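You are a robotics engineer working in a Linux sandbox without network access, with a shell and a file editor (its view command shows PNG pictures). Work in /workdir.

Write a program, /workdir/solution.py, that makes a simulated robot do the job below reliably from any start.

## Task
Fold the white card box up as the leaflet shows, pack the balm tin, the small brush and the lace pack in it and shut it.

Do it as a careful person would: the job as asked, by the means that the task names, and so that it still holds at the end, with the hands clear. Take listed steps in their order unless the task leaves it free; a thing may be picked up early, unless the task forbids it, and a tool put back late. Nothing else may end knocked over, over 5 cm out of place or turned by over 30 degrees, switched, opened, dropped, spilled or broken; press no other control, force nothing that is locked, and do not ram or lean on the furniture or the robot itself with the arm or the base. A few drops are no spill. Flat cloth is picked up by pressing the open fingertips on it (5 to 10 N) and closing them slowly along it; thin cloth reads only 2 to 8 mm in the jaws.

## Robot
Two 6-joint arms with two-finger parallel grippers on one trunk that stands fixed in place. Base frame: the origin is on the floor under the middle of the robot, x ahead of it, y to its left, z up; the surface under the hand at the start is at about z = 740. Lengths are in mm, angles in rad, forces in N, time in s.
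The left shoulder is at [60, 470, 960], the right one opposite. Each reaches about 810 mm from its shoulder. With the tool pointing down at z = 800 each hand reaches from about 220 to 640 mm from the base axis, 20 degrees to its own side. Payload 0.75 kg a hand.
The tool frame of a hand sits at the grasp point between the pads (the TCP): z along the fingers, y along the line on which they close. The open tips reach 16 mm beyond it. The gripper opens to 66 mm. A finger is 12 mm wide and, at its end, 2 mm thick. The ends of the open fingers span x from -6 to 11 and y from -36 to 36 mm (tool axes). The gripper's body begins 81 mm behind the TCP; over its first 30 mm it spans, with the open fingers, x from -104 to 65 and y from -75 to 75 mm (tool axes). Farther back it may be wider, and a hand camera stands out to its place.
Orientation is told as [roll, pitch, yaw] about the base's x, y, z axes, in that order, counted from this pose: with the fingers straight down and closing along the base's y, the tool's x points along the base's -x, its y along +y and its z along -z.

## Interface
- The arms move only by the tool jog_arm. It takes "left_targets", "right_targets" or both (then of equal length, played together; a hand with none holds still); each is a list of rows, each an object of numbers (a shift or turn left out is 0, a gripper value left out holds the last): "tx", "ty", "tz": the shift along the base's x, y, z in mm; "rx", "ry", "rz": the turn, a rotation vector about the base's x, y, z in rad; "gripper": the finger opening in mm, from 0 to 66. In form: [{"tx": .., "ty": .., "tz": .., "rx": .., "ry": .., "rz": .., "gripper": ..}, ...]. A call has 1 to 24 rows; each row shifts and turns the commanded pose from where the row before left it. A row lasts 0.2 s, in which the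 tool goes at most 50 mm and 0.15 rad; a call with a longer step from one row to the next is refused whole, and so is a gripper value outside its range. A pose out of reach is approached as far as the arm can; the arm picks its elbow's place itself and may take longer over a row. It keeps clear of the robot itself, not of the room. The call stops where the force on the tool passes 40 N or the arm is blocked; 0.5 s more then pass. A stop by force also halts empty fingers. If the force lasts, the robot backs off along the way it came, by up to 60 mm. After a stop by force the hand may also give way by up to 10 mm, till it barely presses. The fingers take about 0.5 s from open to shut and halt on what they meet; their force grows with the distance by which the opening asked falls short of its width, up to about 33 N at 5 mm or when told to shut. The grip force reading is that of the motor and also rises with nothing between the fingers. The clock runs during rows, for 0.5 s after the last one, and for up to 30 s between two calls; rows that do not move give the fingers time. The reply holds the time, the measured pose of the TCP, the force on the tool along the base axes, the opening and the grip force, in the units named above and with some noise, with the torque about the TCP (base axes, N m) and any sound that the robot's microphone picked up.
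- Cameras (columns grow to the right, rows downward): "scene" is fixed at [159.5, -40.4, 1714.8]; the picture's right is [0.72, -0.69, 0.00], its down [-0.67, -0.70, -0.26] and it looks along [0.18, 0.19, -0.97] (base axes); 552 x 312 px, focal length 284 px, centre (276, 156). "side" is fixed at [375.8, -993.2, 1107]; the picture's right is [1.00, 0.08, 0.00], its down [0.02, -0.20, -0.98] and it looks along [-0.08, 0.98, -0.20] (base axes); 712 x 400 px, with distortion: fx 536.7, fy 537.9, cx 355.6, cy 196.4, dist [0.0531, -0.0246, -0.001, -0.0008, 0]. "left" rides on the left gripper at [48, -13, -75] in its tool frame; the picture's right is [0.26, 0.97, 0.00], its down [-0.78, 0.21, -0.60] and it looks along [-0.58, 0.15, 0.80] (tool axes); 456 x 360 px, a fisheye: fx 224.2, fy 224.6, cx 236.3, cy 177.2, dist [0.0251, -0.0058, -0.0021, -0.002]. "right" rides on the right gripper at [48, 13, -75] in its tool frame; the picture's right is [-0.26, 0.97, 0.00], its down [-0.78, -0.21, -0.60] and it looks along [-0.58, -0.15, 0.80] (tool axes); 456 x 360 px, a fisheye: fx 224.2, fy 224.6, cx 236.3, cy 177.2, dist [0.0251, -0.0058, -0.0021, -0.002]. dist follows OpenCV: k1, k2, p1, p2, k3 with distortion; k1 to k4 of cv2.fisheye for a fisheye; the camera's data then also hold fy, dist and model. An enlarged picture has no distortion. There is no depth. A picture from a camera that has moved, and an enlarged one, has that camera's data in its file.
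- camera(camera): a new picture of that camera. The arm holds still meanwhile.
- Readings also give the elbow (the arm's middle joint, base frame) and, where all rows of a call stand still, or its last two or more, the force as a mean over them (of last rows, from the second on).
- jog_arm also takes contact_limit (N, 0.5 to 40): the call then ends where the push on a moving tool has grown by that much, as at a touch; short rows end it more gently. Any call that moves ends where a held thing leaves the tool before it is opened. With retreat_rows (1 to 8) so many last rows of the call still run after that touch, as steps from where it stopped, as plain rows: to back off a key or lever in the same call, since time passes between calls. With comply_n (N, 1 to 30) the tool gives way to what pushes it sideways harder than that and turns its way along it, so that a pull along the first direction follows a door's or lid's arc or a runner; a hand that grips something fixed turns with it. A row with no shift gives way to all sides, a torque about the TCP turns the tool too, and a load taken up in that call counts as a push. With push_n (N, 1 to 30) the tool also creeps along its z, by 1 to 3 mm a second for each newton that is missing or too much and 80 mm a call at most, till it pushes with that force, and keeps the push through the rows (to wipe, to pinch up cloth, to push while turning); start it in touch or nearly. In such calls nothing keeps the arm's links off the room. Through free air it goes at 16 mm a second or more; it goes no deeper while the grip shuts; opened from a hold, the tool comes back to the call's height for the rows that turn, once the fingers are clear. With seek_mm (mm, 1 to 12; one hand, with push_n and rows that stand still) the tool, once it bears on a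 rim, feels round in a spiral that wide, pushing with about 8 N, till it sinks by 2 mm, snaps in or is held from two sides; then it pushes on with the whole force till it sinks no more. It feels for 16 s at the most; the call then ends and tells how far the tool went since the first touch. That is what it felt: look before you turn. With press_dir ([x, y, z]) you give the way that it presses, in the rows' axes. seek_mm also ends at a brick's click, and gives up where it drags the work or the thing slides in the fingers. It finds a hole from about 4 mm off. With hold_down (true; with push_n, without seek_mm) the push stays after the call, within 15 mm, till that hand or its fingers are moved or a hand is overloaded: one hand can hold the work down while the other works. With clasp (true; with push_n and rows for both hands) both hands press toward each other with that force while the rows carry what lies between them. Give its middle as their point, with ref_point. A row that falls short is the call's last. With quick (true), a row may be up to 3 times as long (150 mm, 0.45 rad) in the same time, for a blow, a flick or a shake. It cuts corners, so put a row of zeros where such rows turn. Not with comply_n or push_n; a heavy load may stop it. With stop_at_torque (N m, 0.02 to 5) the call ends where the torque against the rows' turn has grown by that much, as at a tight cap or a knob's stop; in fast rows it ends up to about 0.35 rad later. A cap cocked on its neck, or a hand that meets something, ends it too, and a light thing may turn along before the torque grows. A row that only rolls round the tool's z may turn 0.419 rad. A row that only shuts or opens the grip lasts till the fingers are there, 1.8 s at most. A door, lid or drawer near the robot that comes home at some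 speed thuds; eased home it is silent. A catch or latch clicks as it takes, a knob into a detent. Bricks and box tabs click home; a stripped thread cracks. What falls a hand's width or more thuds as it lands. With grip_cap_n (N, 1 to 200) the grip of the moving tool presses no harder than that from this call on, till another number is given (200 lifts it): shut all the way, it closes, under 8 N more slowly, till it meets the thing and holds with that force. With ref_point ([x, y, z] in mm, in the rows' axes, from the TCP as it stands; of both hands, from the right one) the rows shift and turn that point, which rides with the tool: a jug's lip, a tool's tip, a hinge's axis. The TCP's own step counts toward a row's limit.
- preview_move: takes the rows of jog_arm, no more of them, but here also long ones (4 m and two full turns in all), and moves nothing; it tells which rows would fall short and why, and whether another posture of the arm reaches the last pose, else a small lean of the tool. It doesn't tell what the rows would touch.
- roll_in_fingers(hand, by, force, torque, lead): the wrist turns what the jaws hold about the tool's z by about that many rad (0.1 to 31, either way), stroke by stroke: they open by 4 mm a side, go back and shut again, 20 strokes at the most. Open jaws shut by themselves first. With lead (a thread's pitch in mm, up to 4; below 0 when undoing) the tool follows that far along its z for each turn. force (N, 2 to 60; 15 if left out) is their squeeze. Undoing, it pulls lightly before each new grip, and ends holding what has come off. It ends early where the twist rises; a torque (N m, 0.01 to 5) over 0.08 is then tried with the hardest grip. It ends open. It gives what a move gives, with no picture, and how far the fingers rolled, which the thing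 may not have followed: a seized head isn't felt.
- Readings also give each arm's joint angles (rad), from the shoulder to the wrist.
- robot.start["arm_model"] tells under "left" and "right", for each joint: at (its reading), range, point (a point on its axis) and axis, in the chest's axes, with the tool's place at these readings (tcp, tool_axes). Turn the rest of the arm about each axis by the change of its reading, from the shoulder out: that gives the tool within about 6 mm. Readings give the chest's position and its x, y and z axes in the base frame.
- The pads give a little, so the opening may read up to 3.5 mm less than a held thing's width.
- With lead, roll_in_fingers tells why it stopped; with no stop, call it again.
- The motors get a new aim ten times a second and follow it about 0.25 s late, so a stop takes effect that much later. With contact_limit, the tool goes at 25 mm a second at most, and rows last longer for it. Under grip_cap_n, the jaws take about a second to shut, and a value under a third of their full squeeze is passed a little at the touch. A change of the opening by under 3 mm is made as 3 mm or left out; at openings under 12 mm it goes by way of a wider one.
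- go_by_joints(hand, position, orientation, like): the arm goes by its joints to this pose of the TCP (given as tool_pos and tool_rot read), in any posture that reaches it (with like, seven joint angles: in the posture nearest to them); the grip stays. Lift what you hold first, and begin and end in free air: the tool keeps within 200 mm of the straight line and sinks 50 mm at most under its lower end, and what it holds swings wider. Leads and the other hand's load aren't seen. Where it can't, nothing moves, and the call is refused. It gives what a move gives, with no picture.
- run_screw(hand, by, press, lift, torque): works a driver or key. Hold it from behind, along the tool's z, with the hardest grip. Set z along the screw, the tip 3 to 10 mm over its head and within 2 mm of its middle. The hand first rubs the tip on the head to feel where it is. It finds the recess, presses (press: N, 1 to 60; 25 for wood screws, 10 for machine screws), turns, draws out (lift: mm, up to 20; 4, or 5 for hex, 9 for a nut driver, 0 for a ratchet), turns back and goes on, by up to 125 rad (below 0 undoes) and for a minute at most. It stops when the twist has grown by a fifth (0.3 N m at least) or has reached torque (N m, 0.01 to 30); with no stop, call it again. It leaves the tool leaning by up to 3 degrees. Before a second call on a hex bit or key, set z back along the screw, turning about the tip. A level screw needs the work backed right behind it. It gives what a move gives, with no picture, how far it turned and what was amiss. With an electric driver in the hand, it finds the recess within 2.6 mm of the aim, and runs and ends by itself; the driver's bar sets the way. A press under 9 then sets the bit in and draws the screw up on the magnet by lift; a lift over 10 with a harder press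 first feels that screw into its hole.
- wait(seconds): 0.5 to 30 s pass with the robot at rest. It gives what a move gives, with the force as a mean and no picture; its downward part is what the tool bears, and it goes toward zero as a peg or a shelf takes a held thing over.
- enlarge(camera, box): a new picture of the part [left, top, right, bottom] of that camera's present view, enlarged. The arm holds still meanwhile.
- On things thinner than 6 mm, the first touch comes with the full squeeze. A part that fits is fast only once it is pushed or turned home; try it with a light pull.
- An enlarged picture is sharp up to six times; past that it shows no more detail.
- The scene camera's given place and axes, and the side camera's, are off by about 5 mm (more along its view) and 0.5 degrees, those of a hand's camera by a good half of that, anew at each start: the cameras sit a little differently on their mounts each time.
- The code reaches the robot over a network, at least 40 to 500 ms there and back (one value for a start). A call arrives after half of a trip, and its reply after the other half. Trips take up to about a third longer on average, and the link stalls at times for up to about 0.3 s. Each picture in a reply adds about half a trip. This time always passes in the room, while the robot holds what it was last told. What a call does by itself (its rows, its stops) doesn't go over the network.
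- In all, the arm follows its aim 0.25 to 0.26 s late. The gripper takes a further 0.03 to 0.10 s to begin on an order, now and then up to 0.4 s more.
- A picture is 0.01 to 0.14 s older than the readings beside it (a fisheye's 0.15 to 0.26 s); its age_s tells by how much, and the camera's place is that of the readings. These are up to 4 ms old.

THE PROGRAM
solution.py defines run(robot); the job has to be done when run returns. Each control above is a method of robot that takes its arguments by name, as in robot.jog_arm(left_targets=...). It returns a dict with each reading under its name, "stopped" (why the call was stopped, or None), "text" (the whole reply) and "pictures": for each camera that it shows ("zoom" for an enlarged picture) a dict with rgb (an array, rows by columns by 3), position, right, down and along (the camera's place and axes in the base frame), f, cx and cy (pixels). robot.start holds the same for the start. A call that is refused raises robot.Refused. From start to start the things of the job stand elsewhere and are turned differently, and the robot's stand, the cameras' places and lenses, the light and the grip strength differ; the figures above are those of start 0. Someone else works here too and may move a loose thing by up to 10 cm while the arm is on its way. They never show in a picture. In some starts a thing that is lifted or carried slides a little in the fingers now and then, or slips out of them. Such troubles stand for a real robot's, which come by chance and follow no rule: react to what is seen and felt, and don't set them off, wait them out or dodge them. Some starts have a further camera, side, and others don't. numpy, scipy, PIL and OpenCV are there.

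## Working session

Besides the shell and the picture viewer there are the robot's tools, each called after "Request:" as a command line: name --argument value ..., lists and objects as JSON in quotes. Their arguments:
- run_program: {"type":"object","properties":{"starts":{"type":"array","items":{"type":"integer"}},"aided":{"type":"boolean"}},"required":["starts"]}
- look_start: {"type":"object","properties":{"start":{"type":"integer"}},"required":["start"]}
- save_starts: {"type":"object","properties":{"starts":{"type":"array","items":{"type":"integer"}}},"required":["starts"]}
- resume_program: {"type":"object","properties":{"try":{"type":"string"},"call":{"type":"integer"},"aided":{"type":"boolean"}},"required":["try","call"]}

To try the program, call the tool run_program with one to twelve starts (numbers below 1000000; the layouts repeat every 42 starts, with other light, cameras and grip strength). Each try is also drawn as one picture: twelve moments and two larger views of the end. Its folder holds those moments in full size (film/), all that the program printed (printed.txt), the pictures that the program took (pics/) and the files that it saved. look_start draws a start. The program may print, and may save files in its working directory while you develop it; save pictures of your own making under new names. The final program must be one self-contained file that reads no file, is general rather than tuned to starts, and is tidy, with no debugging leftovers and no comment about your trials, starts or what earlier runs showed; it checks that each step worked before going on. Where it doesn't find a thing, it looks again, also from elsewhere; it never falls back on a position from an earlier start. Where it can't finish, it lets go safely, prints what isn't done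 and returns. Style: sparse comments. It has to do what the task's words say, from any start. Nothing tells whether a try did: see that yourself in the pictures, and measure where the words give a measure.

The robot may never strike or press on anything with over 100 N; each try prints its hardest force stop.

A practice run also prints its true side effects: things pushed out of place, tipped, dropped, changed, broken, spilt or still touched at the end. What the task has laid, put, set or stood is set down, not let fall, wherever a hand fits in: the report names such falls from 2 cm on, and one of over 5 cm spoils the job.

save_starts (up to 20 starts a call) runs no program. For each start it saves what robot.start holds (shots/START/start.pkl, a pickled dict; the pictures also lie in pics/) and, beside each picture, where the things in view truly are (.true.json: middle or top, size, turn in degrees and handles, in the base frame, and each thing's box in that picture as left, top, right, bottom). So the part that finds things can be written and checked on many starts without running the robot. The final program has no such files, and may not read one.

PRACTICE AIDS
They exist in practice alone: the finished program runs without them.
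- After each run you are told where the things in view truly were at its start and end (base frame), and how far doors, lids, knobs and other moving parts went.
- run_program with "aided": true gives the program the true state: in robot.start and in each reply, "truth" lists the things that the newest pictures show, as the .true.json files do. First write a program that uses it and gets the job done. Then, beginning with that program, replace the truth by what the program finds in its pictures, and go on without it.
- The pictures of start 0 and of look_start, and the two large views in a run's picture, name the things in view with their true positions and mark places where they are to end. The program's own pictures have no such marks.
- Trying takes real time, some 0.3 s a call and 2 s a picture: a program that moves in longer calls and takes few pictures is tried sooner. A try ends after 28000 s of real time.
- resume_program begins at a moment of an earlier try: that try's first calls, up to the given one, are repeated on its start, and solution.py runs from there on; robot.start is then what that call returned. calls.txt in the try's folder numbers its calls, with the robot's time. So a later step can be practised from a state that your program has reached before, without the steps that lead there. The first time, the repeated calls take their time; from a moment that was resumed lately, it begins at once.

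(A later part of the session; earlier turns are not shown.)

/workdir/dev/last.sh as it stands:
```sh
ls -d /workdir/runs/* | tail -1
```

```bash
cd /workdir/dev; cat $(sh last.sh)/out.txt | sed 's/front=.*fearL=[0-9]*//' | cut -c1-160
```

```text
#3 call 1586 look L front=90 top=79 flap=44 wingL=88 406 24 742 -14 0 fit 43 43 [-3.6 -0.8  1. ] [ 0.8  0.4 -4.9]
#27 call 1610 look drag front=90 top=79 inner=100 flap=44 sideR=89 bearR=78 sideL=89 bearL=63 wingL=88 389 101 742 -12 0 fit 145 140 [ 1.4 -2.5  0.9] [-0.   0.4
#45 call 1628 look drag front=90 top=79 inner=100 flap=44 sideR=89 bearR=78 sideL=89 bearL=63 wingL=88 383 99 741 -12 0 fit 139 132 [ 1.4 -3.   1.5] [-0.5  0.4 
#61 call 1644 look drag front=90 top=79 inner=100 flap=44 sideR=89 bearR=78 sideL=89 bearL=63 wingL=88 385 97 742 -12 0 fit 154 146 [ 1.6 -2.5  1.3] [-0.1  0.4 
#77 call 1660 look drag front=90 top=79 inner=100 flap=44 sideR=89 bearR=78 sideL=89 bearL=63 wingL=88 385 97 742 -12 0 fit 151 143 [ 1.8 -2.6  1.1] [-0.   0.4 
True -0.5
#82 call 1665 look wingR front=90 top=79 inner=100 flap=43 sideR=89 bearR=78 sideL=89 bearL=63 wingL=88 385 97 742 -12 0 fit 97 89 [-2.  -0.4  4. ] [-0.4  2.4 -
#95 lifted [-12.2  -0.1   6.2] w49.0 g8 Fz16 | front=90 top=79 inner=100 flap=43 sideR=89 bearR=78 wingR=6 sideL=89 bearL=63 wingL=88 | 387 98 742 -13 0
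#97 lifted [-12.2  -0.1   8.5] w48.8 g8 Fz19 | wingR=12 | 387 98 742 -13 0
#99 lifted [-4.3  0.   9.7] w32.0 g1 Fz12 | wingR=0 | 395 96 742 -13 0
#100 peak [-2.4  0.5  9.7] w32.0 g1 Fz12 | wingR=0 | 397 96 742 -13 0
#105 call 1688 look wingR front=90 top=79 inner=100 flap=43 sideR=89 bearR=78 sideL=89 bearL=63 wingL=88 392 96 742 -12 0 fit 100 89 [-1.8 -0.3  4.1] [-0.6  2.2
#116 lifted [-17.2  -0.3   6.1] w44.4 g8 Fz14 | wingR=5 | 394 96 742 -12 0
#118 lifted [-16.7  -0.1   8.3] w44.2 g9 Fz17 | wingR=11 | 395 96 742 -12 0
#120 lifted [-9.2 -1.4 10.2] w34.0 g1 Fz12 | wingR=0 | 400 94 742 -13 0
#121 peak [-7.2 -0.9 10.2] w34.0 g1 Fz12 | wingR=0 | 402 94 741 -13 0
#126 call 1709 look wingR front=90 top=79 inner=100 flap=43 sideR=89 bearR=78 sideL=89 bearL=63 wingL=88 397 93 742 -12 0 fit 103 93 [-0.9  0.   3.9] [-0.4  2.2
#140 lifted [-13.8  -0.5   6.2] w52.2 g9 Fz15 | wingR=6 | 399 93 742 -12 0
#142 lifted [-13.3  -0.5   8.5] w51.8 g8 Fz18 | wingR=13 | 399 93 742 -12 0
#144 lifted [-6.7 -2.4 10.8] w43.9 g2 Fz18 | wingR=1 | 401 92 742 -13 0
#146 lifted [ 3.9 -0.8  9.6] w19.1 g0 Fz10 | wingR=1 | 409 90 742 -13 0
#147 peak [ 8.4 -2.   9.6] w19.1 g0 Fz10 | wingR=1 | 410 90 741 -14 0
#152 call 1735 look wingR front=90 top=79 inner=100 flap=43 sideR=89 bearR=78 sideL=89 bearL=63 wingL=88 403 89 742 -12 0 fit 108 96 [-3.8  1.9  3.7] [-0.4  2.1
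#161 lifted [-17.5  -0.    6.2] w37.5 g8 Fz13 | wingR=6 | 401 90 742 -13 0
#163 lifted [-17.2  -0.1   8.1] w37.5 g9 Fz16 | wingR=12 | 401 90 742 -13 0
#165 lifted [-9.3 -0.3  8.4] w21.4 g0 Fz10 | wingR=0 | 406 89 742 -14 0
#166 peak [-7.3  0.2  8.4] w21.4 g0 Fz10 | wingR=0 | 408 89 742 -14 0
#171 call 1754 look wingR front=90 top=79 inner=100 flap=43 sideR=89 bearR=78 sideL=89 bearL=63 wingL=88 401 85 742 -13 0 fit 100 87 [-2.2 -0.1  3.7] [-0.4  2.2
#186 lifted [-11.6   1.6   6.2] w54.1 g8 Fz17 | wingR=8 | 404 85 742 -13 0
#188 lifted [-10.6   1.9   8.7] w53.6 g9 Fz18 | wingR=15 | 405 85 742 -13 0
#190 lifted [-2.8  1.4 10.4] w39.8 g1 Fz17 | wingR=2 | 413 83 742 -13 0
#192 lifted [10.9  0.8  8.9] w16.3 g0 Fz11 | wingR=2 | 423 82 741 -14 0
#193 peak [11.9  1.1  8.9] w16.3 g0 Fz11 | wingR=2 | 424 82 742 -14 0
#198 call 1781 look wingR front=90 top=79 inner=100 flap=43 sideR=89 bearR=78 sideL=89 bearL=63 wingL=88 418 84 742 -13 0 fit 108 95 [-0.9 -0.3  3. ] [-0.3  1.9
#214 lifted [-15.2  -0.7   5.1] w48.3 g8 Fz14 | wingR=7 | 420 84 742 -13 0
#216 lifted [-14.7  -0.9   7.2] w47.8 g9 Fz19 | wingR=14 | 420 84 742 -13 0
#218 lifted [-5.9 -2.3  9.1] w34.7 g0 Fz16 | wingR=2 | 425 82 742 -14 0
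#220 lifted [ 8.5 -1.1  6.4] w6.4 g0 Fz11 | wingR=2 | 437 79 742 -14 0
#221 peak [ 8.5 -1.1  6.4] w6.4 g0 Fz11 | wingR=2 | 437 79 742 -14 0
#226 call 1809 look wingR front=90 top=79 inner=100 flap=43 sideR=89 bearR=78 wingR=3 sideL=89 bearL=63 wingL=88 431 77 742 -11 0 fit 102 96 [-3.4  0.8  4. ] [-
#241 lifted [-10.6  -1.2   6.2] w51.5 g9 Fz15 | wingR=8 | 432 77 742 -12 0
#243 lifted [-10.6  -1.4   8.7] w51.3 g8 Fz18 | wingR=15 | 432 77 742 -12 0
#245 lifted [-9.7 -1.1 12. ] w50.4 g8 Fz18 | wingR=24 | 433 77 742 -12 0
#247 lifted [-10.5  -1.8  15.3] w43.9 g7 Fz11 | wingR=32 | 435 76 742 -12 0
#249 lifted [-14.3  -1.3  16.3] w38.0 g8 Fz14 | wingR=34 | 434 76 742 -11 0
#251 lifted [-12.9  -1.4  18.6] w37.7 g8 Fz16 | wingR=42 | 434 76 742 -11 0
#252 peak [-12.9  -1.4  18.6] w37.7 g8 Fz16 | wingR=42 | 434 76 742 -11 0
#258 call 1841 look wingR front=90 top=79 inner=100 flap=43 sideR=89 bearR=78 wingR=18 sideL=89 bearL=63 wingL=88 428 77 742 -10 0 fit 90 75 [-2.7  1.1  2.7] [ 
#283 peak [-11.7  -4.1  18.9] w35.4 g15 Fz15 | wingR=55 | 429 72 742 -9 0
#288 call 1871 look wingR front=90 top=79 inner=100 flap=43 sideR=89 bearR=78 wingR=28 sideL=89 bearL=63 wingL=88 419 73 742 -8 0 fit 79 70 [-1.1 -0.2  2. ] [ 0
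#311 peak [-10.3  -2.7  16.8] w33.6 g17 Fz17 | wingR=66 | 418 68 742 -6 0
MARK wingR call 1896
#335 call 1918 look drag front=90 top=78 inner=101 flap=43 sideR=89 bearR=78 wingR=36 sideL=89 bearL=63 wingL=88 347 86 741 -7 0 fit 76 76 [-0.9  0.9  1.4] [ 0.
#352 call 1935 look drag front=90 top=78 inner=101 flap=43 sideR=89 bearR=78 wingR=36 sideL=89 bearL=63 wingL=88 363 94 741 -6 0 fit 98 92 [-0.7  1.   1.4] [ 0.
MARK placed call 1935
#368 clamped [-29.4 -68.4  20.1] w8.5 g22 Fz3 | inner=102 wingR=36 | 363 95 742 -6 0
MARK clamped call 1951
#374 under [ -1.8 275.3  10.2] w0.0 g10 Fz-1 | flap=51 | 364 95 741 -7 0
#376 raised [  0.4 246.7  76.1] w0.0 g11 Fz-4 | back=8 lid=15 flap=62 | 364 95 742 -6 0
#378 raised [ -5.5 204.  130.5] w0.0 g10 Fz-4 | lid=42 flap=56 | 364 95 742 -6 0
#380 raised [ -1.1 151.8 167. ] w0.0 g10 Fz-3 | back=-1 lid=17 flap=44 | 364 95 742 -6 0
#382 raised [ -2.2 132.2 174.7] w0.0 g11 Fz-4 |  | 364 95 742 -6 0
#384 raised [ -3.9 130.4 176. ] w0.0 g11 Fz-3 |  | 364 95 742 -7 0
#387 call 1970 look lifted front=90 top=78 inner=102 lid=17 flap=44 sideR=89 fearR=90 bearR=78 wingR=36 sideL=89 bearL=63 wingL=88 364 96 742 -7 0 fit 120 117 [
#395 stood [  5.6 138.7   3.3] w0.0 g11 Fz-4 | lid=1 flap=132 fearR=90 | 369 90 742 -6 0
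#397 stood [-26.3  73.7  29.4] w0.0 g11 Fz-4 | lid=8 bearL=64 | 368 93 742 -6 0
#399 stood [-2.4 81.4 41.5] w0.0 g11 Fz-6 |  | 368 93 742 -6 0
#402 call 1985 look stood front=90 top=78 inner=103 lid=8 flap=76 sideR=89 fearR=90 bearR=78 wingR=35 sideL=89 bearL=64 wingL=88 368 93 742 -6 0 fit 80 76 [ 3.1
MARK stood call 1987
#418 STOP stopped in row 2 (left hand): the force on the tool passed its limit at 47 N (the readings
#419 STOP stopped in row 5 (left hand): the force on the tool passed its limit at 56 N (the readings
#420 pushed [  5.3 236.   20.8] w59.1 g0 Fz4 | top=76 flap=76 | 368 94 742 -6 0
#421 STOP stopped in row 7 (left hand): the force on the tool passed its limit at 50 N (the readings
#422 pushed [  8.3 224.7  19. ] w55.7 g0 Fz4 |  | 368 94 742 -6 0
#424 pushed [ -3.4 175.8  32.9] w56.1 g1 Fz-6 | back=2 lid=23 | 370 93 741 -5 0
#426 pushed [ -3.2 147.4  57.8] w56.1 g1 Fz-5 | back=6 lid=34 flap=81 | 370 93 742 -6 0
#428 pushed [ -1.4 128.6  69.6] w56.6 g2 Fz-6 | back=8 lid=50 flap=77 | 372 90 742 -6 1
#430 pushed [ -2.2 118.   71.3] w57.3 g9 Fz0 | lid=61 | 381 82 742 -5 0
#432 pushed [ -1.5 107.7  72.4] w63.0 g20 Fz3 | lid=68 flap=69 | 391 72 742 -3 0
#433 STOP stopped in row 4 (left hand): the arm was blocked; the commanded pose is now the measured 
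#434 pushed [ -3.9 112.8  69.2] w60.3 g1 Fz-2 | lid=63 flap=78 | 397 67 742 -2 0
#436 pushed [ -2.9 115.3  63.6] w58.2 g10 Fz6 | back=1 lid=72 flap=74 | 402 58 741 1 0
#437 STOP stopped in row 5 (left hand): the arm was blocked; the commanded pose is now the measured 
#438 pushed [ -4.  120.8  57.5] w53.6 g0 Fz-0 | lid=67 flap=82 | 404 46 743 2 1
MARK down call 2021
#443 tucked [  5.5 -42.5  80.7] w0.0 g23 Fz4 | lid=45 flap=78 | 401 21 742 1 0
#445 tucked [  4.1 -37.7  80.3] w0.0 g22 Fz4 |  | 401 21 742 1 0
#447 tucked [  5.  -35.2  79.3] w0.0 g23 Fz2 |  | 401 21 742 1 0
#449 tucked [  3.4 -32.7  79.1] w0.0 g22 Fz4 |  | 401 21 742 1 0
#451 tucked [  4.9 -29.   77. ] w0.0 g22 Fz2 |  | 401 21 742 1 0
#454 entered [ 4.6 44.9 72.3] w0.0 g23 Fz3 | lid=43 | 403 -53 741 1 0
#457 entered [ 4.9 52.3 61.3] w0.0 g23 Fz2 | lid=41 flap=80 | 403 -64 741 0 0
#460 entered [ 3.8 50.7 52.3] w0.0 g23 Fz3 |  | 403 -65 741 1 0
#462 let go [ 5.1 20.7 94.9] w0.0 g23 Fz-4 |  | 403 -65 742 1 0
#466 left off [ 3.4 67.7 83.7] w0.0 g22 Fz2 | flap=77 | 403 -65 743 1 1
#485 pressed down [ 5.1 70.6 38.5] w0.0 g23 Fz8 |  | 403 -66 743 1 1
#488 call 2071 look shut front=90 top=76 inner=103 lid=39 flap=77 sideR=89 fearR=90 bearR=78 wingR=35 sideL=89 bearL=66 wingL=88 402 -67 743 1 1 fit 38 35 [-12.
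```

```bash
cd /workdir/dev; ls -la; wc -l p*.py t_*.py; cat mk.sh; cat p10_core.py
```

```text
total 288
drwxr-xr-x 2 agent agent  4096 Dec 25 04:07 .
drwxr-xr-x 7 agent agent  4096 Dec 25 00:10 ..
-rw-r--r-- 1 agent agent  1875 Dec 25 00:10 base0.py
-rw-r--r-- 1 agent agent   891 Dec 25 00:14 d1.py
-rw-r--r-- 1 agent agent   992 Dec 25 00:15 d2.py
-rw-r--r-- 1 agent agent   482 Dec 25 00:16 d3.py
-rw-r--r-- 1 agent agent   636 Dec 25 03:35 d4.py
-rw-r--r-- 1 agent agent   393 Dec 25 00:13 d_col.py
-rw-r--r-- 1 agent agent  1269 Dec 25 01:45 d_grip.py
-rw-r--r-- 1 agent agent  1399 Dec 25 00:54 d_lay.py
-rw-r--r-- 1 agent agent   717 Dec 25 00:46 d_sys.py
-rw-r--r-- 1 agent agent  1058 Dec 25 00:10 e1.py
-rw-r--r-- 1 agent agent   823 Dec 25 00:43 e10.py
-rw-r--r-- 1 agent agent  1303 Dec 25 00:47 e11.py
-rw-r--r-- 1 agent agent   230 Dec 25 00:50 e12.py
-rw-r--r-- 1 agent agent   125 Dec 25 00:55 e13.py
-rw-r--r-- 1 agent agent   740 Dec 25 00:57 e14.py
-rw-r--r-- 1 agent agent   697 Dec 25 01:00 e15.py
-rw-r--r-- 1 agent agent   283 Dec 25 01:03 e16.py
-rw-r--r-- 1 agent agent   327 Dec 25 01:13 e17.py
-rw-r--r-- 1 agent agent   345 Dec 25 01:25 e18.py
-rw-r--r-- 1 agent agent   313 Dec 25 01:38 e19.py
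-rw-r--r-- 1 agent agent   718 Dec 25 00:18 e2.py
-rw-r--r-- 1 agent agent  1231 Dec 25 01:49 e20.py
-rw-r--r-- 1 agent agent   583 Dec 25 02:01 e21.py
-rw-r--r-- 1 agent agent   509 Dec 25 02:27 e22.py
-rw-r--r-- 1 agent agent   571 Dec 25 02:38 e23.py
-rw-r--r-- 1 agent agent   179 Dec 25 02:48 e24.py
-rw-r--r-- 1 agent agent   527 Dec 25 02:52 e25.py
-rw-r--r-- 1 agent agent   368 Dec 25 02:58 e26.py
-rw-r--r-- 1 agent agent  1119 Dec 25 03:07 e27.py
-rw-r--r-- 1 agent agent   559 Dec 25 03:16 e28.py
-rw-r--r-- 1 agent agent   716 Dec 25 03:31 e29.py
-rw-r--r-- 1 agent agent  1064 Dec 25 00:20 e3.py
-rw-r--r-- 1 agent agent   966 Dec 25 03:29 e30.py
-rw-r--r-- 1 agent agent   995 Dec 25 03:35 e31.py
-rw-r--r-- 1 agent agent   550 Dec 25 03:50 e32.py
-rw-r--r-- 1 agent agent   817 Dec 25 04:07 e33.py
-rw-r--r-- 1 agent agent   746 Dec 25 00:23 e4.py
-rw-r--r-- 1 agent agent  1068 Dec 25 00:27 e5.py
-rw-r--r-- 1 agent agent  1886 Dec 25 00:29 e6.py
-rw-r--r-- 1 agent agent  1635 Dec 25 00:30 e7.py
-rw-r--r-- 1 agent agent  1605 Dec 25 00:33 e8.py
-rw-r--r-- 1 agent agent   468 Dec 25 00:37 e9.py
-rw-r--r-- 1 agent agent    32 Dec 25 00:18 last.sh
-rw-r--r-- 1 agent agent   339 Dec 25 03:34 lib.py
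-rw-r--r-- 1 agent agent   167 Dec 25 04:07 mk.sh
-rw-r--r-- 1 agent agent   109 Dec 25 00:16 mk0.sh
-rw-r--r-- 1 agent agent   725 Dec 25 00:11 mont.py
-rw-r--r-- 1 agent agent   801 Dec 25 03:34 p10_core.py
-rw-r--r-- 1 agent agent  2022 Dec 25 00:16 p15_kin.py
-rw-r--r-- 1 agent agent  4415 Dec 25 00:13 p20_blank.py
-rw-r--r-- 1 agent agent  2167 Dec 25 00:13 p30_view.py
-rw-r--r-- 1 agent agent  6246 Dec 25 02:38 p40_arm.py
-rw-r--r-- 1 agent agent   899 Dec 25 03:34 p45_body.py
-rw-r--r-- 1 agent agent  6543 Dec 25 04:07 p70_fold.py
-rw-r--r-- 1 agent agent  3125 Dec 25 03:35 p72_front.py
-rw-r--r-- 1 agent agent  4764 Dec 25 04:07 p74_lid.py
-rw-r--r-- 1 agent agent   878 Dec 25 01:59 pl.py
-rw-r--r-- 1 agent agent   674 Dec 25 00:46 plot.py
-rw-r--r-- 1 agent agent  1043 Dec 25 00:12 rect.py
-rw-r--r-- 1 agent agent   534 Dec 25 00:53 show.py
-rw-r--r-- 1 agent agent 10658 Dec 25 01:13 t_bot0.py
-rw-r--r-- 1 agent agent  3993 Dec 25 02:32 t_dev.py
-rw-r--r-- 1 agent agent  4334 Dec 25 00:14 t_fit0.py
   51 p10_core.py
   44 p15_kin.py
  102 p20_blank.py
   51 p30_view.py
  147 p40_arm.py
   23 p45_body.py
  138 p70_fold.py
   70 p72_front.py
  101 p74_lid.py
   11 pl.py
    8 plot.py
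  167 t_bot0.py
   49 t_dev.py
   77 t_fit0.py
 1039 total
cd /workdir/dev; cat p10_core.py p15_kin.py p20_blank.py p30_view.py p40_arm.py p45_body.py p70_fold.py p72_front.py p74_lid.py t_fit0.py t_dev.py $1 > ../solution.py
import numpy as np
import cv2
from scipy.spatial import cKDTree
from scipy.spatial.transform import Rotation

TABLE = 740.0
DOWN = np.diag([-1.0, 1.0, -1.0])
EX, EY, EZ = np.eye(3)


def vec(*a):
    return np.array(a, float)


def unit(v):
    return v / np.linalg.norm(v)


def rot(v):
    return Rotation.from_rotvec(v).as_matrix()


def turn(axis, deg):
    return rot(np.radians(deg) * np.asarray(axis, float))


def log_rot(R):
    return Rotation.from_matrix(R).as_rotvec()


def frame(R=np.eye(3), p=(0, 0, 0)):
    T = np.eye(4)
    T[:3, :3], T[:3, 3] = R, p
    return T


def about(R, p):
    return frame(R, p - R @ p)


def apply(T, P):
    return np.asarray(P, float) @ T[:3, :3].T + T[:3, 3]


inv = np.linalg.inv


def yaw_of(T):
    return np.degrees(np.arctan2(T[1, 0], T[0, 0]))
```

```bash
cd /workdir/dev; cat p15_kin.py p20_blank.py p30_view.py
```

```text
SHOULDER = {"left": vec(60, 470, 960), "right": vec(60, -470, 960)}
HANDED = {"left": -1.0, "right": 1.0}
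JOINT_LOW = vec(-3.05, -1.81, 0.035, -3.05, -1.83, -3.05)
JOINT_HIGH = vec(3.05, 1.22, 3.10, 3.05, 2.19, 3.05)
UPPER_ARM, FOREARM, WRIST = vec(60, 0, 300), 300.0, 199.7
FLANGE = np.array([[0, 0, 1.0], [0, 1, 0], [-1, 0, 0]])


def chain(hand, q):
    """The tool's frame, with each joint's axis and a point on it."""
    s = HANDED[hand]
    R, p, axes, points = np.eye(3), SHOULDER[hand], [], []
    for axis, angle, link in ((s * EZ, q[0], 0 * EX), (EY, q[1], UPPER_ARM), (EY, q[2] - np.pi / 2, FOREARM * EX),
                              (s * EX, q[3], 0 * EX), (EY, q[4], WRIST * EX), (s * EX, q[5], 0 * EX)):
        axes.append(R @ axis)
        points.append(p)
        R = R @ rot(axis * angle)
        p = p + R @ link
    return frame(R @ FLANGE, p), np.array(axes), np.array(points)


def jacobian(hand, q):
    T, axes, points = chain(hand, q)
    return np.vstack([np.cross(axes, T[:3, 3] - points).T, axes.T])


def joints_for(hand, T, near=None):
    """Elbow-up joint angles for a tool frame (None if out of reach), continuous with near if given."""
    s, upper = HANDED[hand], np.linalg.norm(UPPER_ARM)
    w = T[:3, 3] - WRIST * T[:3, 2] - SHOULDER[hand]
    d = np.linalg.norm(w)
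    if not 60 < d < upper + FOREARM:
        return None
    lean = np.arctan2(np.hypot(w[0], w[1]), w[2]) - np.arccos((upper ** 2 + d * d - FOREARM ** 2) / (2 * upper * d))
    bend = np.pi - np.arccos((upper ** 2 + FOREARM ** 2 - d * d) / (2 * upper * FOREARM))
    kink = np.arctan2(UPPER_ARM[0], UPPER_ARM[2])
    q = vec(s * np.arctan2(w[1], w[0]), lean - kink, bend + kink, 0, 0, 0)
    M = (rot(s * q[0] * EZ) @ rot((q[1] + q[2] - np.pi / 2) * EY)).T @ T[:3, :3] @ FLANGE.T
    q[3:] = s * np.arctan2(M[1, 0], -M[2, 0]), np.arccos(np.clip(M[0, 0], -1, 1)), s * np.arctan2(M[0, 1], M[0, 2])
    if near is not None:
        q[3::2] += 2 * np.pi * np.round((near[3::2] - q[3::2]) / (2 * np.pi))
    return q


# The blank in its own frame: origin in the middle of the floor panel, lid toward +y, z up.
HALF = 1.5


def mirrored(half):
    return half + [(-x, y) for x, y in half[::-1]]


def blank_panels():
    """name: (parent, point on the crease, crease axis, outline)"""
    panels = {
        "floor": (None, (0, 0), (1, 0), mirrored([(91.5, -71.5), (91.5, 71.5)])),
        "front": ("floor", (0, -71.5), (-1, 0), mirrored([(93.5, -120.5), (93.5, -71.5)])),
        "top": ("front", (0, -120.5), (-1, 0), mirrored([(89.5, -127.4), (89.5, -120.5)])),
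        "inner": ("top", (0, -127.4), (-1, 0), mirrored(
            [(33, -175), (35, -177.7), (66.3, -177.7), (68.3, -175), (86.5, -175), (89.5, -127.4)])),
        "back": ("floor", (0, 71.5), (1, 0), mirrored([(92, 71.5), (92, 120.6)])),
        "lid": ("back", (0, 120.6), (1, 0), mirrored([(87.2, 120.6), (87.2, 253.6)])),
        "flap": ("lid", (0, 253.6), (1, 0), mirrored([(81.5, 253.6), (71, 294)])),
    }
    for tag, s in (("R", 1), ("L", -1)):
        def side(pts):
            return [(s * x, y) for x, y in pts[::s]]
        panels["side" + tag] = ("floor", (91.5 * s, 0), (0, -s),
                                side([(91.5, -68.2), (141, -68.2), (141, 68.2), (91.5, 68.2)]))
        panels["fear" + tag] = ("side" + tag, (0, -68.2), (-1, 0),
                                side([(95.3, -127.7), (129, -127.7), (139, -108), (139, -68.2), (95.3, -68.2)]))
        panels["bear" + tag] = ("side" + tag, (0, 68.2), (1, 0),
                                side([(95.3, 68.2), (139, 68.2), (139, 105.5), (129.5, 124), (95.3, 124)]))
        panels["wing" + tag] = ("lid", (87.2 * s, 0), (0, -s),
                                side([(87.2, 127), (96, 128.7), (103.8, 133.7), (111.4, 142), (121.3, 156.7),
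                                      (128.5, 172.4), (128.5, 231.2), (87.2, 246.6)]))
    return panels


PANELS = blank_panels()
NAMES = list(PANELS)
INDEX = {n: i for i, n in enumerate(NAMES)}
SLOTS = [[(s * x, y) for x, y in [(32, -67.3), (32, -62.8), (68.8, -62.8), (68.8, -67.3)][::s]] for s in (1, -1)]


def panel_frames(angles):
    """Flat blank coordinates to the box frame, for each panel."""
    out = {}
    for name, (parent, point, axis, _) in PANELS.items():
        out[name] = np.eye(4) if parent is None else \
            out[parent] @ about(turn((*axis, 0), angles.get(name, 0.0)), vec(*point, 0))
    return out


def carried_by(name):
    kids = [n for n in NAMES if PANELS[n][0] == name]
    return [INDEX[name]] + [i for k in kids for i in carried_by(k)]


def label_map():
    labels = np.full((1000, 600), 255, np.uint8)
    for i, outline in enumerate([PANELS[n][3] for n in NAMES]):
        cv2.fillPoly(labels, [np.round((np.array(outline) + (150, 190)) * 32).astype(np.int32)], i, shift=4)
    return labels


LABELS = label_map()


def label_at(xy):
    ij = np.round((np.nan_to_num(xy[..., :2]) + (150, 190)).clip(-1, 600) * 2).astype(int)
    return LABELS[ij[..., 1].clip(0, 999), ij[..., 0].clip(0, 599)]


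def edge_samples(step=3.5):
    """Points along the panels' edges: place, outward normal, panel, and the neighbour across a crease (or 255)."""
    rows = []
    for i, outline in [(INDEX[n], PANELS[n][3]) for n in NAMES] + [(0, s) for s in SLOTS]:
        pts = np.array(outline, float)
        for a, b in zip(pts, np.roll(pts, -1, 0)):
            length = np.linalg.norm(b - a)
            t = (b - a) / length
            count = int(round(length / step))
            for k in range(count):
                p, n = a + (k + 0.5) / count * (b - a), vec(t[1], -t[0])
                beyond = int(label_at(p + 1.1 * n))
                rows.append((*p, 0, *n, 0, i, 255 if beyond == i else beyond))
    rows = np.array(rows)
    return rows[:, :3], rows[:, 3:6], rows[:, 6].astype(int), rows[:, 7].astype(int)


EDGE_AT, EDGE_OUT, EDGE_PANEL, EDGE_NEXT = edge_samples()


def first_hit(frames, eye, points):
    """Along each ray from eye through a point: the share of that way to each panel (inf where it misses)."""
    out = np.full((len(NAMES), len(points)), np.inf)
    for i, name in enumerate(NAMES):
        back = inv(frames[name])
        e, d = apply(back, eye), (points - eye) @ back[:3, :3].T
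        t = (np.sign(e[2]) * HALF - e[2]) / np.where(abs(d[:, 2]) < 1e-9, 1e-9, d[:, 2])
        hit = (t > 0) & (label_at(e + t[:, None] * d) == i)
        out[i, hit] = t[hit]
    return out


class View:
    """A picture with its camera."""

    def __init__(self, pic):
        self.rgb = np.asarray(pic["rgb"])
        self.h, self.w = self.rgb.shape[:2]
        axes = Rotation.from_matrix(np.array([pic["right"], pic["down"], pic["along"]], float).T).as_matrix()
        self.pose = frame(axes, pic["position"])
        self.focal = vec(pic["f"], pic.get("fy", pic["f"]))
        self.centre = vec(pic["cx"], pic["cy"]) - 0.5
        self.dist = np.asarray(pic["dist"], float) if pic.get("model") == "fisheye" else None

    def pixel(self, P):
        """Camera coordinates to pixels."""
        if self.dist is None:
            return P[..., :2] / np.maximum(P[..., 2:], 1.0) * self.focal + self.centre
        r = np.maximum(np.hypot(P[..., 0], P[..., 1]), 1e-9)
        a = np.arctan2(r, P[..., 2]).clip(0, 1.4)
        bent = a * np.polyval([*self.dist[::-1], 1], a * a)
        return P[..., :2] * (bent / r)[..., None] * self.focal + self.centre

    def project(self, P):
        return self.pixel(apply(inv(self.pose), P))

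    def ray(self, uv):
        """Pixels to directions in camera coordinates."""
        m = (np.asarray(uv, float) - self.centre) / self.focal
        if self.dist is None:
            return np.concatenate([m, np.ones_like(m[..., :1])], -1)
        bent = np.maximum(np.linalg.norm(m, axis=-1), 1e-9)
        a = bent
        for _ in range(5):
            a = bent / np.polyval([*self.dist[::-1], 1], a * a)
        return np.concatenate([m * (np.sin(a) / bent)[..., None], np.cos(a)[..., None]], -1)

    def on_plane(self, uv, z):
        d = self.ray(uv) @ self.pose[:3, :3].T
        return self.pose[:3, 3] + d * ((z - self.pose[2, 3]) / d[..., 2:])

    def inside(self, uv, margin=2):
        ok = (uv >= margin).all(-1) & (uv[..., 0] < self.w - 1 - margin) & (uv[..., 1] < self.h - 1 - margin)
        if self.dist is not None:
            ok &= np.linalg.norm(uv - self.centre, axis=-1) < 236 - margin
        return ok


def sample(image, uv):
    return cv2.remap(image, uv[..., 0].astype(np.float32), uv[..., 1].astype(np.float32), cv2.INTER_LINEAR,
                     borderMode=cv2.BORDER_REPLICATE)
```

```bash
cd /workdir/dev; cat p40_arm.py p45_body.py
```

```text
TIP = 16.0


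def stance(K, at, lean=0.0, pitch=0.0, side=0.0):
    """Fingertip frame, closing along K's x and leaning toward it; the point side mm along the jaws is put at at."""
    R = turn(EY, lean) @ turn(EX, pitch) @ turn(EZ, -90) @ DOWN
    return K @ frame(R, vec(*at) - side * R[:, 1])


def flipped(T, flip=True):
    return T @ frame(turn(EZ, 180)) if flip else T


def between(A, B, share):
    R = rot(share * log_rot(B[:3, :3] @ A[:3, :3].T)) @ A[:3, :3]
    return frame(R, A[:3, 3] + share * (B[:3, 3] - A[:3, 3]))


def gap(A, B):
    return np.linalg.norm(B[:3, 3] - A[:3, 3]), np.degrees(np.linalg.norm(log_rot(B[:3, :3] @ A[:3, :3].T)))


class Arm:
    """One arm. Its poses are frames midway between the fingertips, with the readings' errors taken out."""

    def __init__(self, robot, hand):
        self.robot, self.hand = robot, hand
        self.shift, self.twist, self.mount = np.zeros(3), np.eye(3), np.zeros(3)
        self.note(robot.start)

    def note(self, reply):
        def get(key):
            return np.array(reply[f"{self.hand}_{key}"], float)
        self.read = frame(Rotation.from_euler("xyz", get("tool_rot")).as_matrix() @ DOWN, get("tool_pos"))
        self.joints = get("joint angles")[[0, 1, 3, 4, 5, 6]]
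        self.force, self.torque = get("ft_force"), get("wrist_torque")
        self.width, self.squeeze = float(get("width")), float(get("grasp_force"))

    @property
    def pose(self):
        return frame(p=self.shift) @ self.read @ frame(p=TIP * EZ) @ frame(self.twist)

    def raw(self, T):
        return frame(p=-self.shift) @ T @ frame(self.twist.T) @ frame(p=-TIP * EZ)

    def solve(self, T, near=None):
        return joints_for(self.hand, self.raw(T), near)

    def send(self, rows, **options):
        for i in range(0, len(rows), 24):
            reply = self.robot.jog_arm(**{self.hand + "_targets": rows[i:i + 24]}, **options)
            self.note(reply)
            if reply["stopped"]:
                return False
        return True

    def play(self, poses, grips=None, start=None, step=40.0, swing=7.5, **options):
        """Through these poses in one go, counted from start (else from where the hand is)."""
        A, rows = self.pose if start is None else start, []
        for i, B in enumerate(poses):
            far, angle = gap(A, B)
            count = int(max(far / step, angle / swing)) + 1
            stops = [self.raw(between(A, B, k / count)) for k in range(count + 1)]
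            for P, Q in zip(stops, stops[1:]):
                move = [*(Q[:3, 3] - P[:3, 3]), *log_rot(Q[:3, :3] @ P[:3, :3].T)]
                rows.append(dict(zip(("tx", "ty", "tz", "rx", "ry", "rz"), map(float, move))))
                if grips is not None and grips[i] is not None:
                    rows[-1]["gripper"] = float(np.clip(grips[i], 0, 66))
            A = B
        return self.send(rows, **options)

    def go(self, T, grip=None, within=1.5, tries=4, **options):
        """To a pose in free air, correcting till it is there."""
        for _ in range(tries):
            if not self.play([T], [grip], **options):
                return False
            far, angle = gap(self.pose, T)
            if far < within and angle < within / 2:
                break
        return gap(self.pose, T)[0] < max(8, within)

    def nudge(self, by, grip=None, **options):
        return self.play([frame(p=by) @ self.pose], [grip], **options)

    def grip(self, width, cap=200):
        return self.send([{"gripper": float(width)}], grip_cap_n=cap)

    def tipped(self, T, span=580.0):
        """T, leant toward the shoulder about its fingertips as far as the reach asks for."""
        out = T[:3, 3] - SHOULDER[self.hand]
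        axis = unit(np.cross(out, EZ))
        for angle in range(0, 50, 2):
            leant = about(turn(axis, angle), T[:3, 3]) @ T
            if np.linalg.norm(apply(leant, -(WRIST + TIP) * EZ) - SHOULDER[self.hand]) < span:
                break
        return leant

    def strain(self, poses):
        """How awkward a run of poses is for the joints; inf if it can't be done."""
        q, worst, way = None, 0.0, 0.0
        for T in poses:
            last, q = q, self.solve(T, q)
            if q is None:
                return np.inf
            room = min((q - JOINT_LOW).min(), (JOINT_HIGH - q).min())
            if room < 0.03 or q[2] > 2.95:
                return np.inf
            worst = max(worst, 0.35 - room, 0.4 - q[4])
            way += 0 if last is None else abs(q - last).max()
        return 10 * worst + 0.3 * way

    def travel(self, T, grip=None, height=TABLE + 130):
        """Up, across by the joints' way, and down to T."""
        A = self.pose
        height = max(height, T[2, 3])
        poses = [frame(p=max(0, height - A[2, 3]) * EZ) @ A]
        top = frame(p=(height - T[2, 3]) * EZ) @ T
        start, end = self.solve(poses[0], self.joints), self.solve(top)
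        if start is not None and end is not None:
            count = int(abs(end - start).max() / 0.35) + 1
            for k in range(1, count):
                R = chain(self.hand, start + (end - start) * k / count)[0][:3, :3] @ self.twist
                poses.append(frame(R, between(poses[0], top, k / count)[:3, 3]))
        return self.play(poses + [top], [None] + [grip] * len(poses)) and self.go(T, grip, 4)

    def press(self, force, most=50.0):
        """Down in small steps till the reading has that force."""
        while self.force[2] < force and most > 0:
            step = float(np.clip((force - self.force[2]) / 4, 1.0, 3.5))
            most -= step
            if not self.send([{"tz": -step}]):
                return False
        return self.force[2] >= force

    def slide(self, T, force):
        """Along the table to T, keeping up the press."""
        for _ in range(int(gap(self.pose, T)[0] / 25 + gap(self.pose, T)[1] / 8) + 4):
            far, angle = gap(self.pose, T)
            if far < 3 and angle < 1.5:
                break
            B = between(self.pose, T, 1 / max(1, far / 25, angle / 8))
            B[2, 3] = self.pose[2, 3] + np.clip((self.force[2] - force) / 4, -2, 3)
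            if not self.play([B], step=9, swing=3):
                return False
        return True


def block(x, y, h, step=14.0):
    axes = [np.linspace(a, b, int(np.ceil((b - a) / step)) + 1) for a, b in (x, y, (-h[1], -h[0]))]
    P = np.stack(np.meshgrid(*axes), -1).reshape(-1, 3)
    return P[((P == P.min(0)) | (P == P.max(0))).any(1)]


BODY = np.vstack([block((-30, 30), (-75, 75), (97, 121)), block((-112, -30), (-24, 24), (106, 158)),
                  block((30, 68), (-36, 36), (76, 120)), block((-36, 36), (-36, 36), (121, 250), 20)])


def gripper(opening):
    """Points on the gripper's surface, in the fingertip frame."""
    h = np.arange(0, 97, 8.0)
    wide, thick = np.interp(h, (0, 62), (6, 30)), np.interp(h, (0, 62), (2, 26))
    fingers = [np.stack([a * wide, b * (opening / 2 + c * thick), -h], 1)
               for a in (-1, 0, 1) for b in (-1, 1) for c in (0, 1)]
    return np.vstack(fingers + [BODY])


def clearance(P, Q):
    return cKDTree(P).query(Q)[0].min()
```

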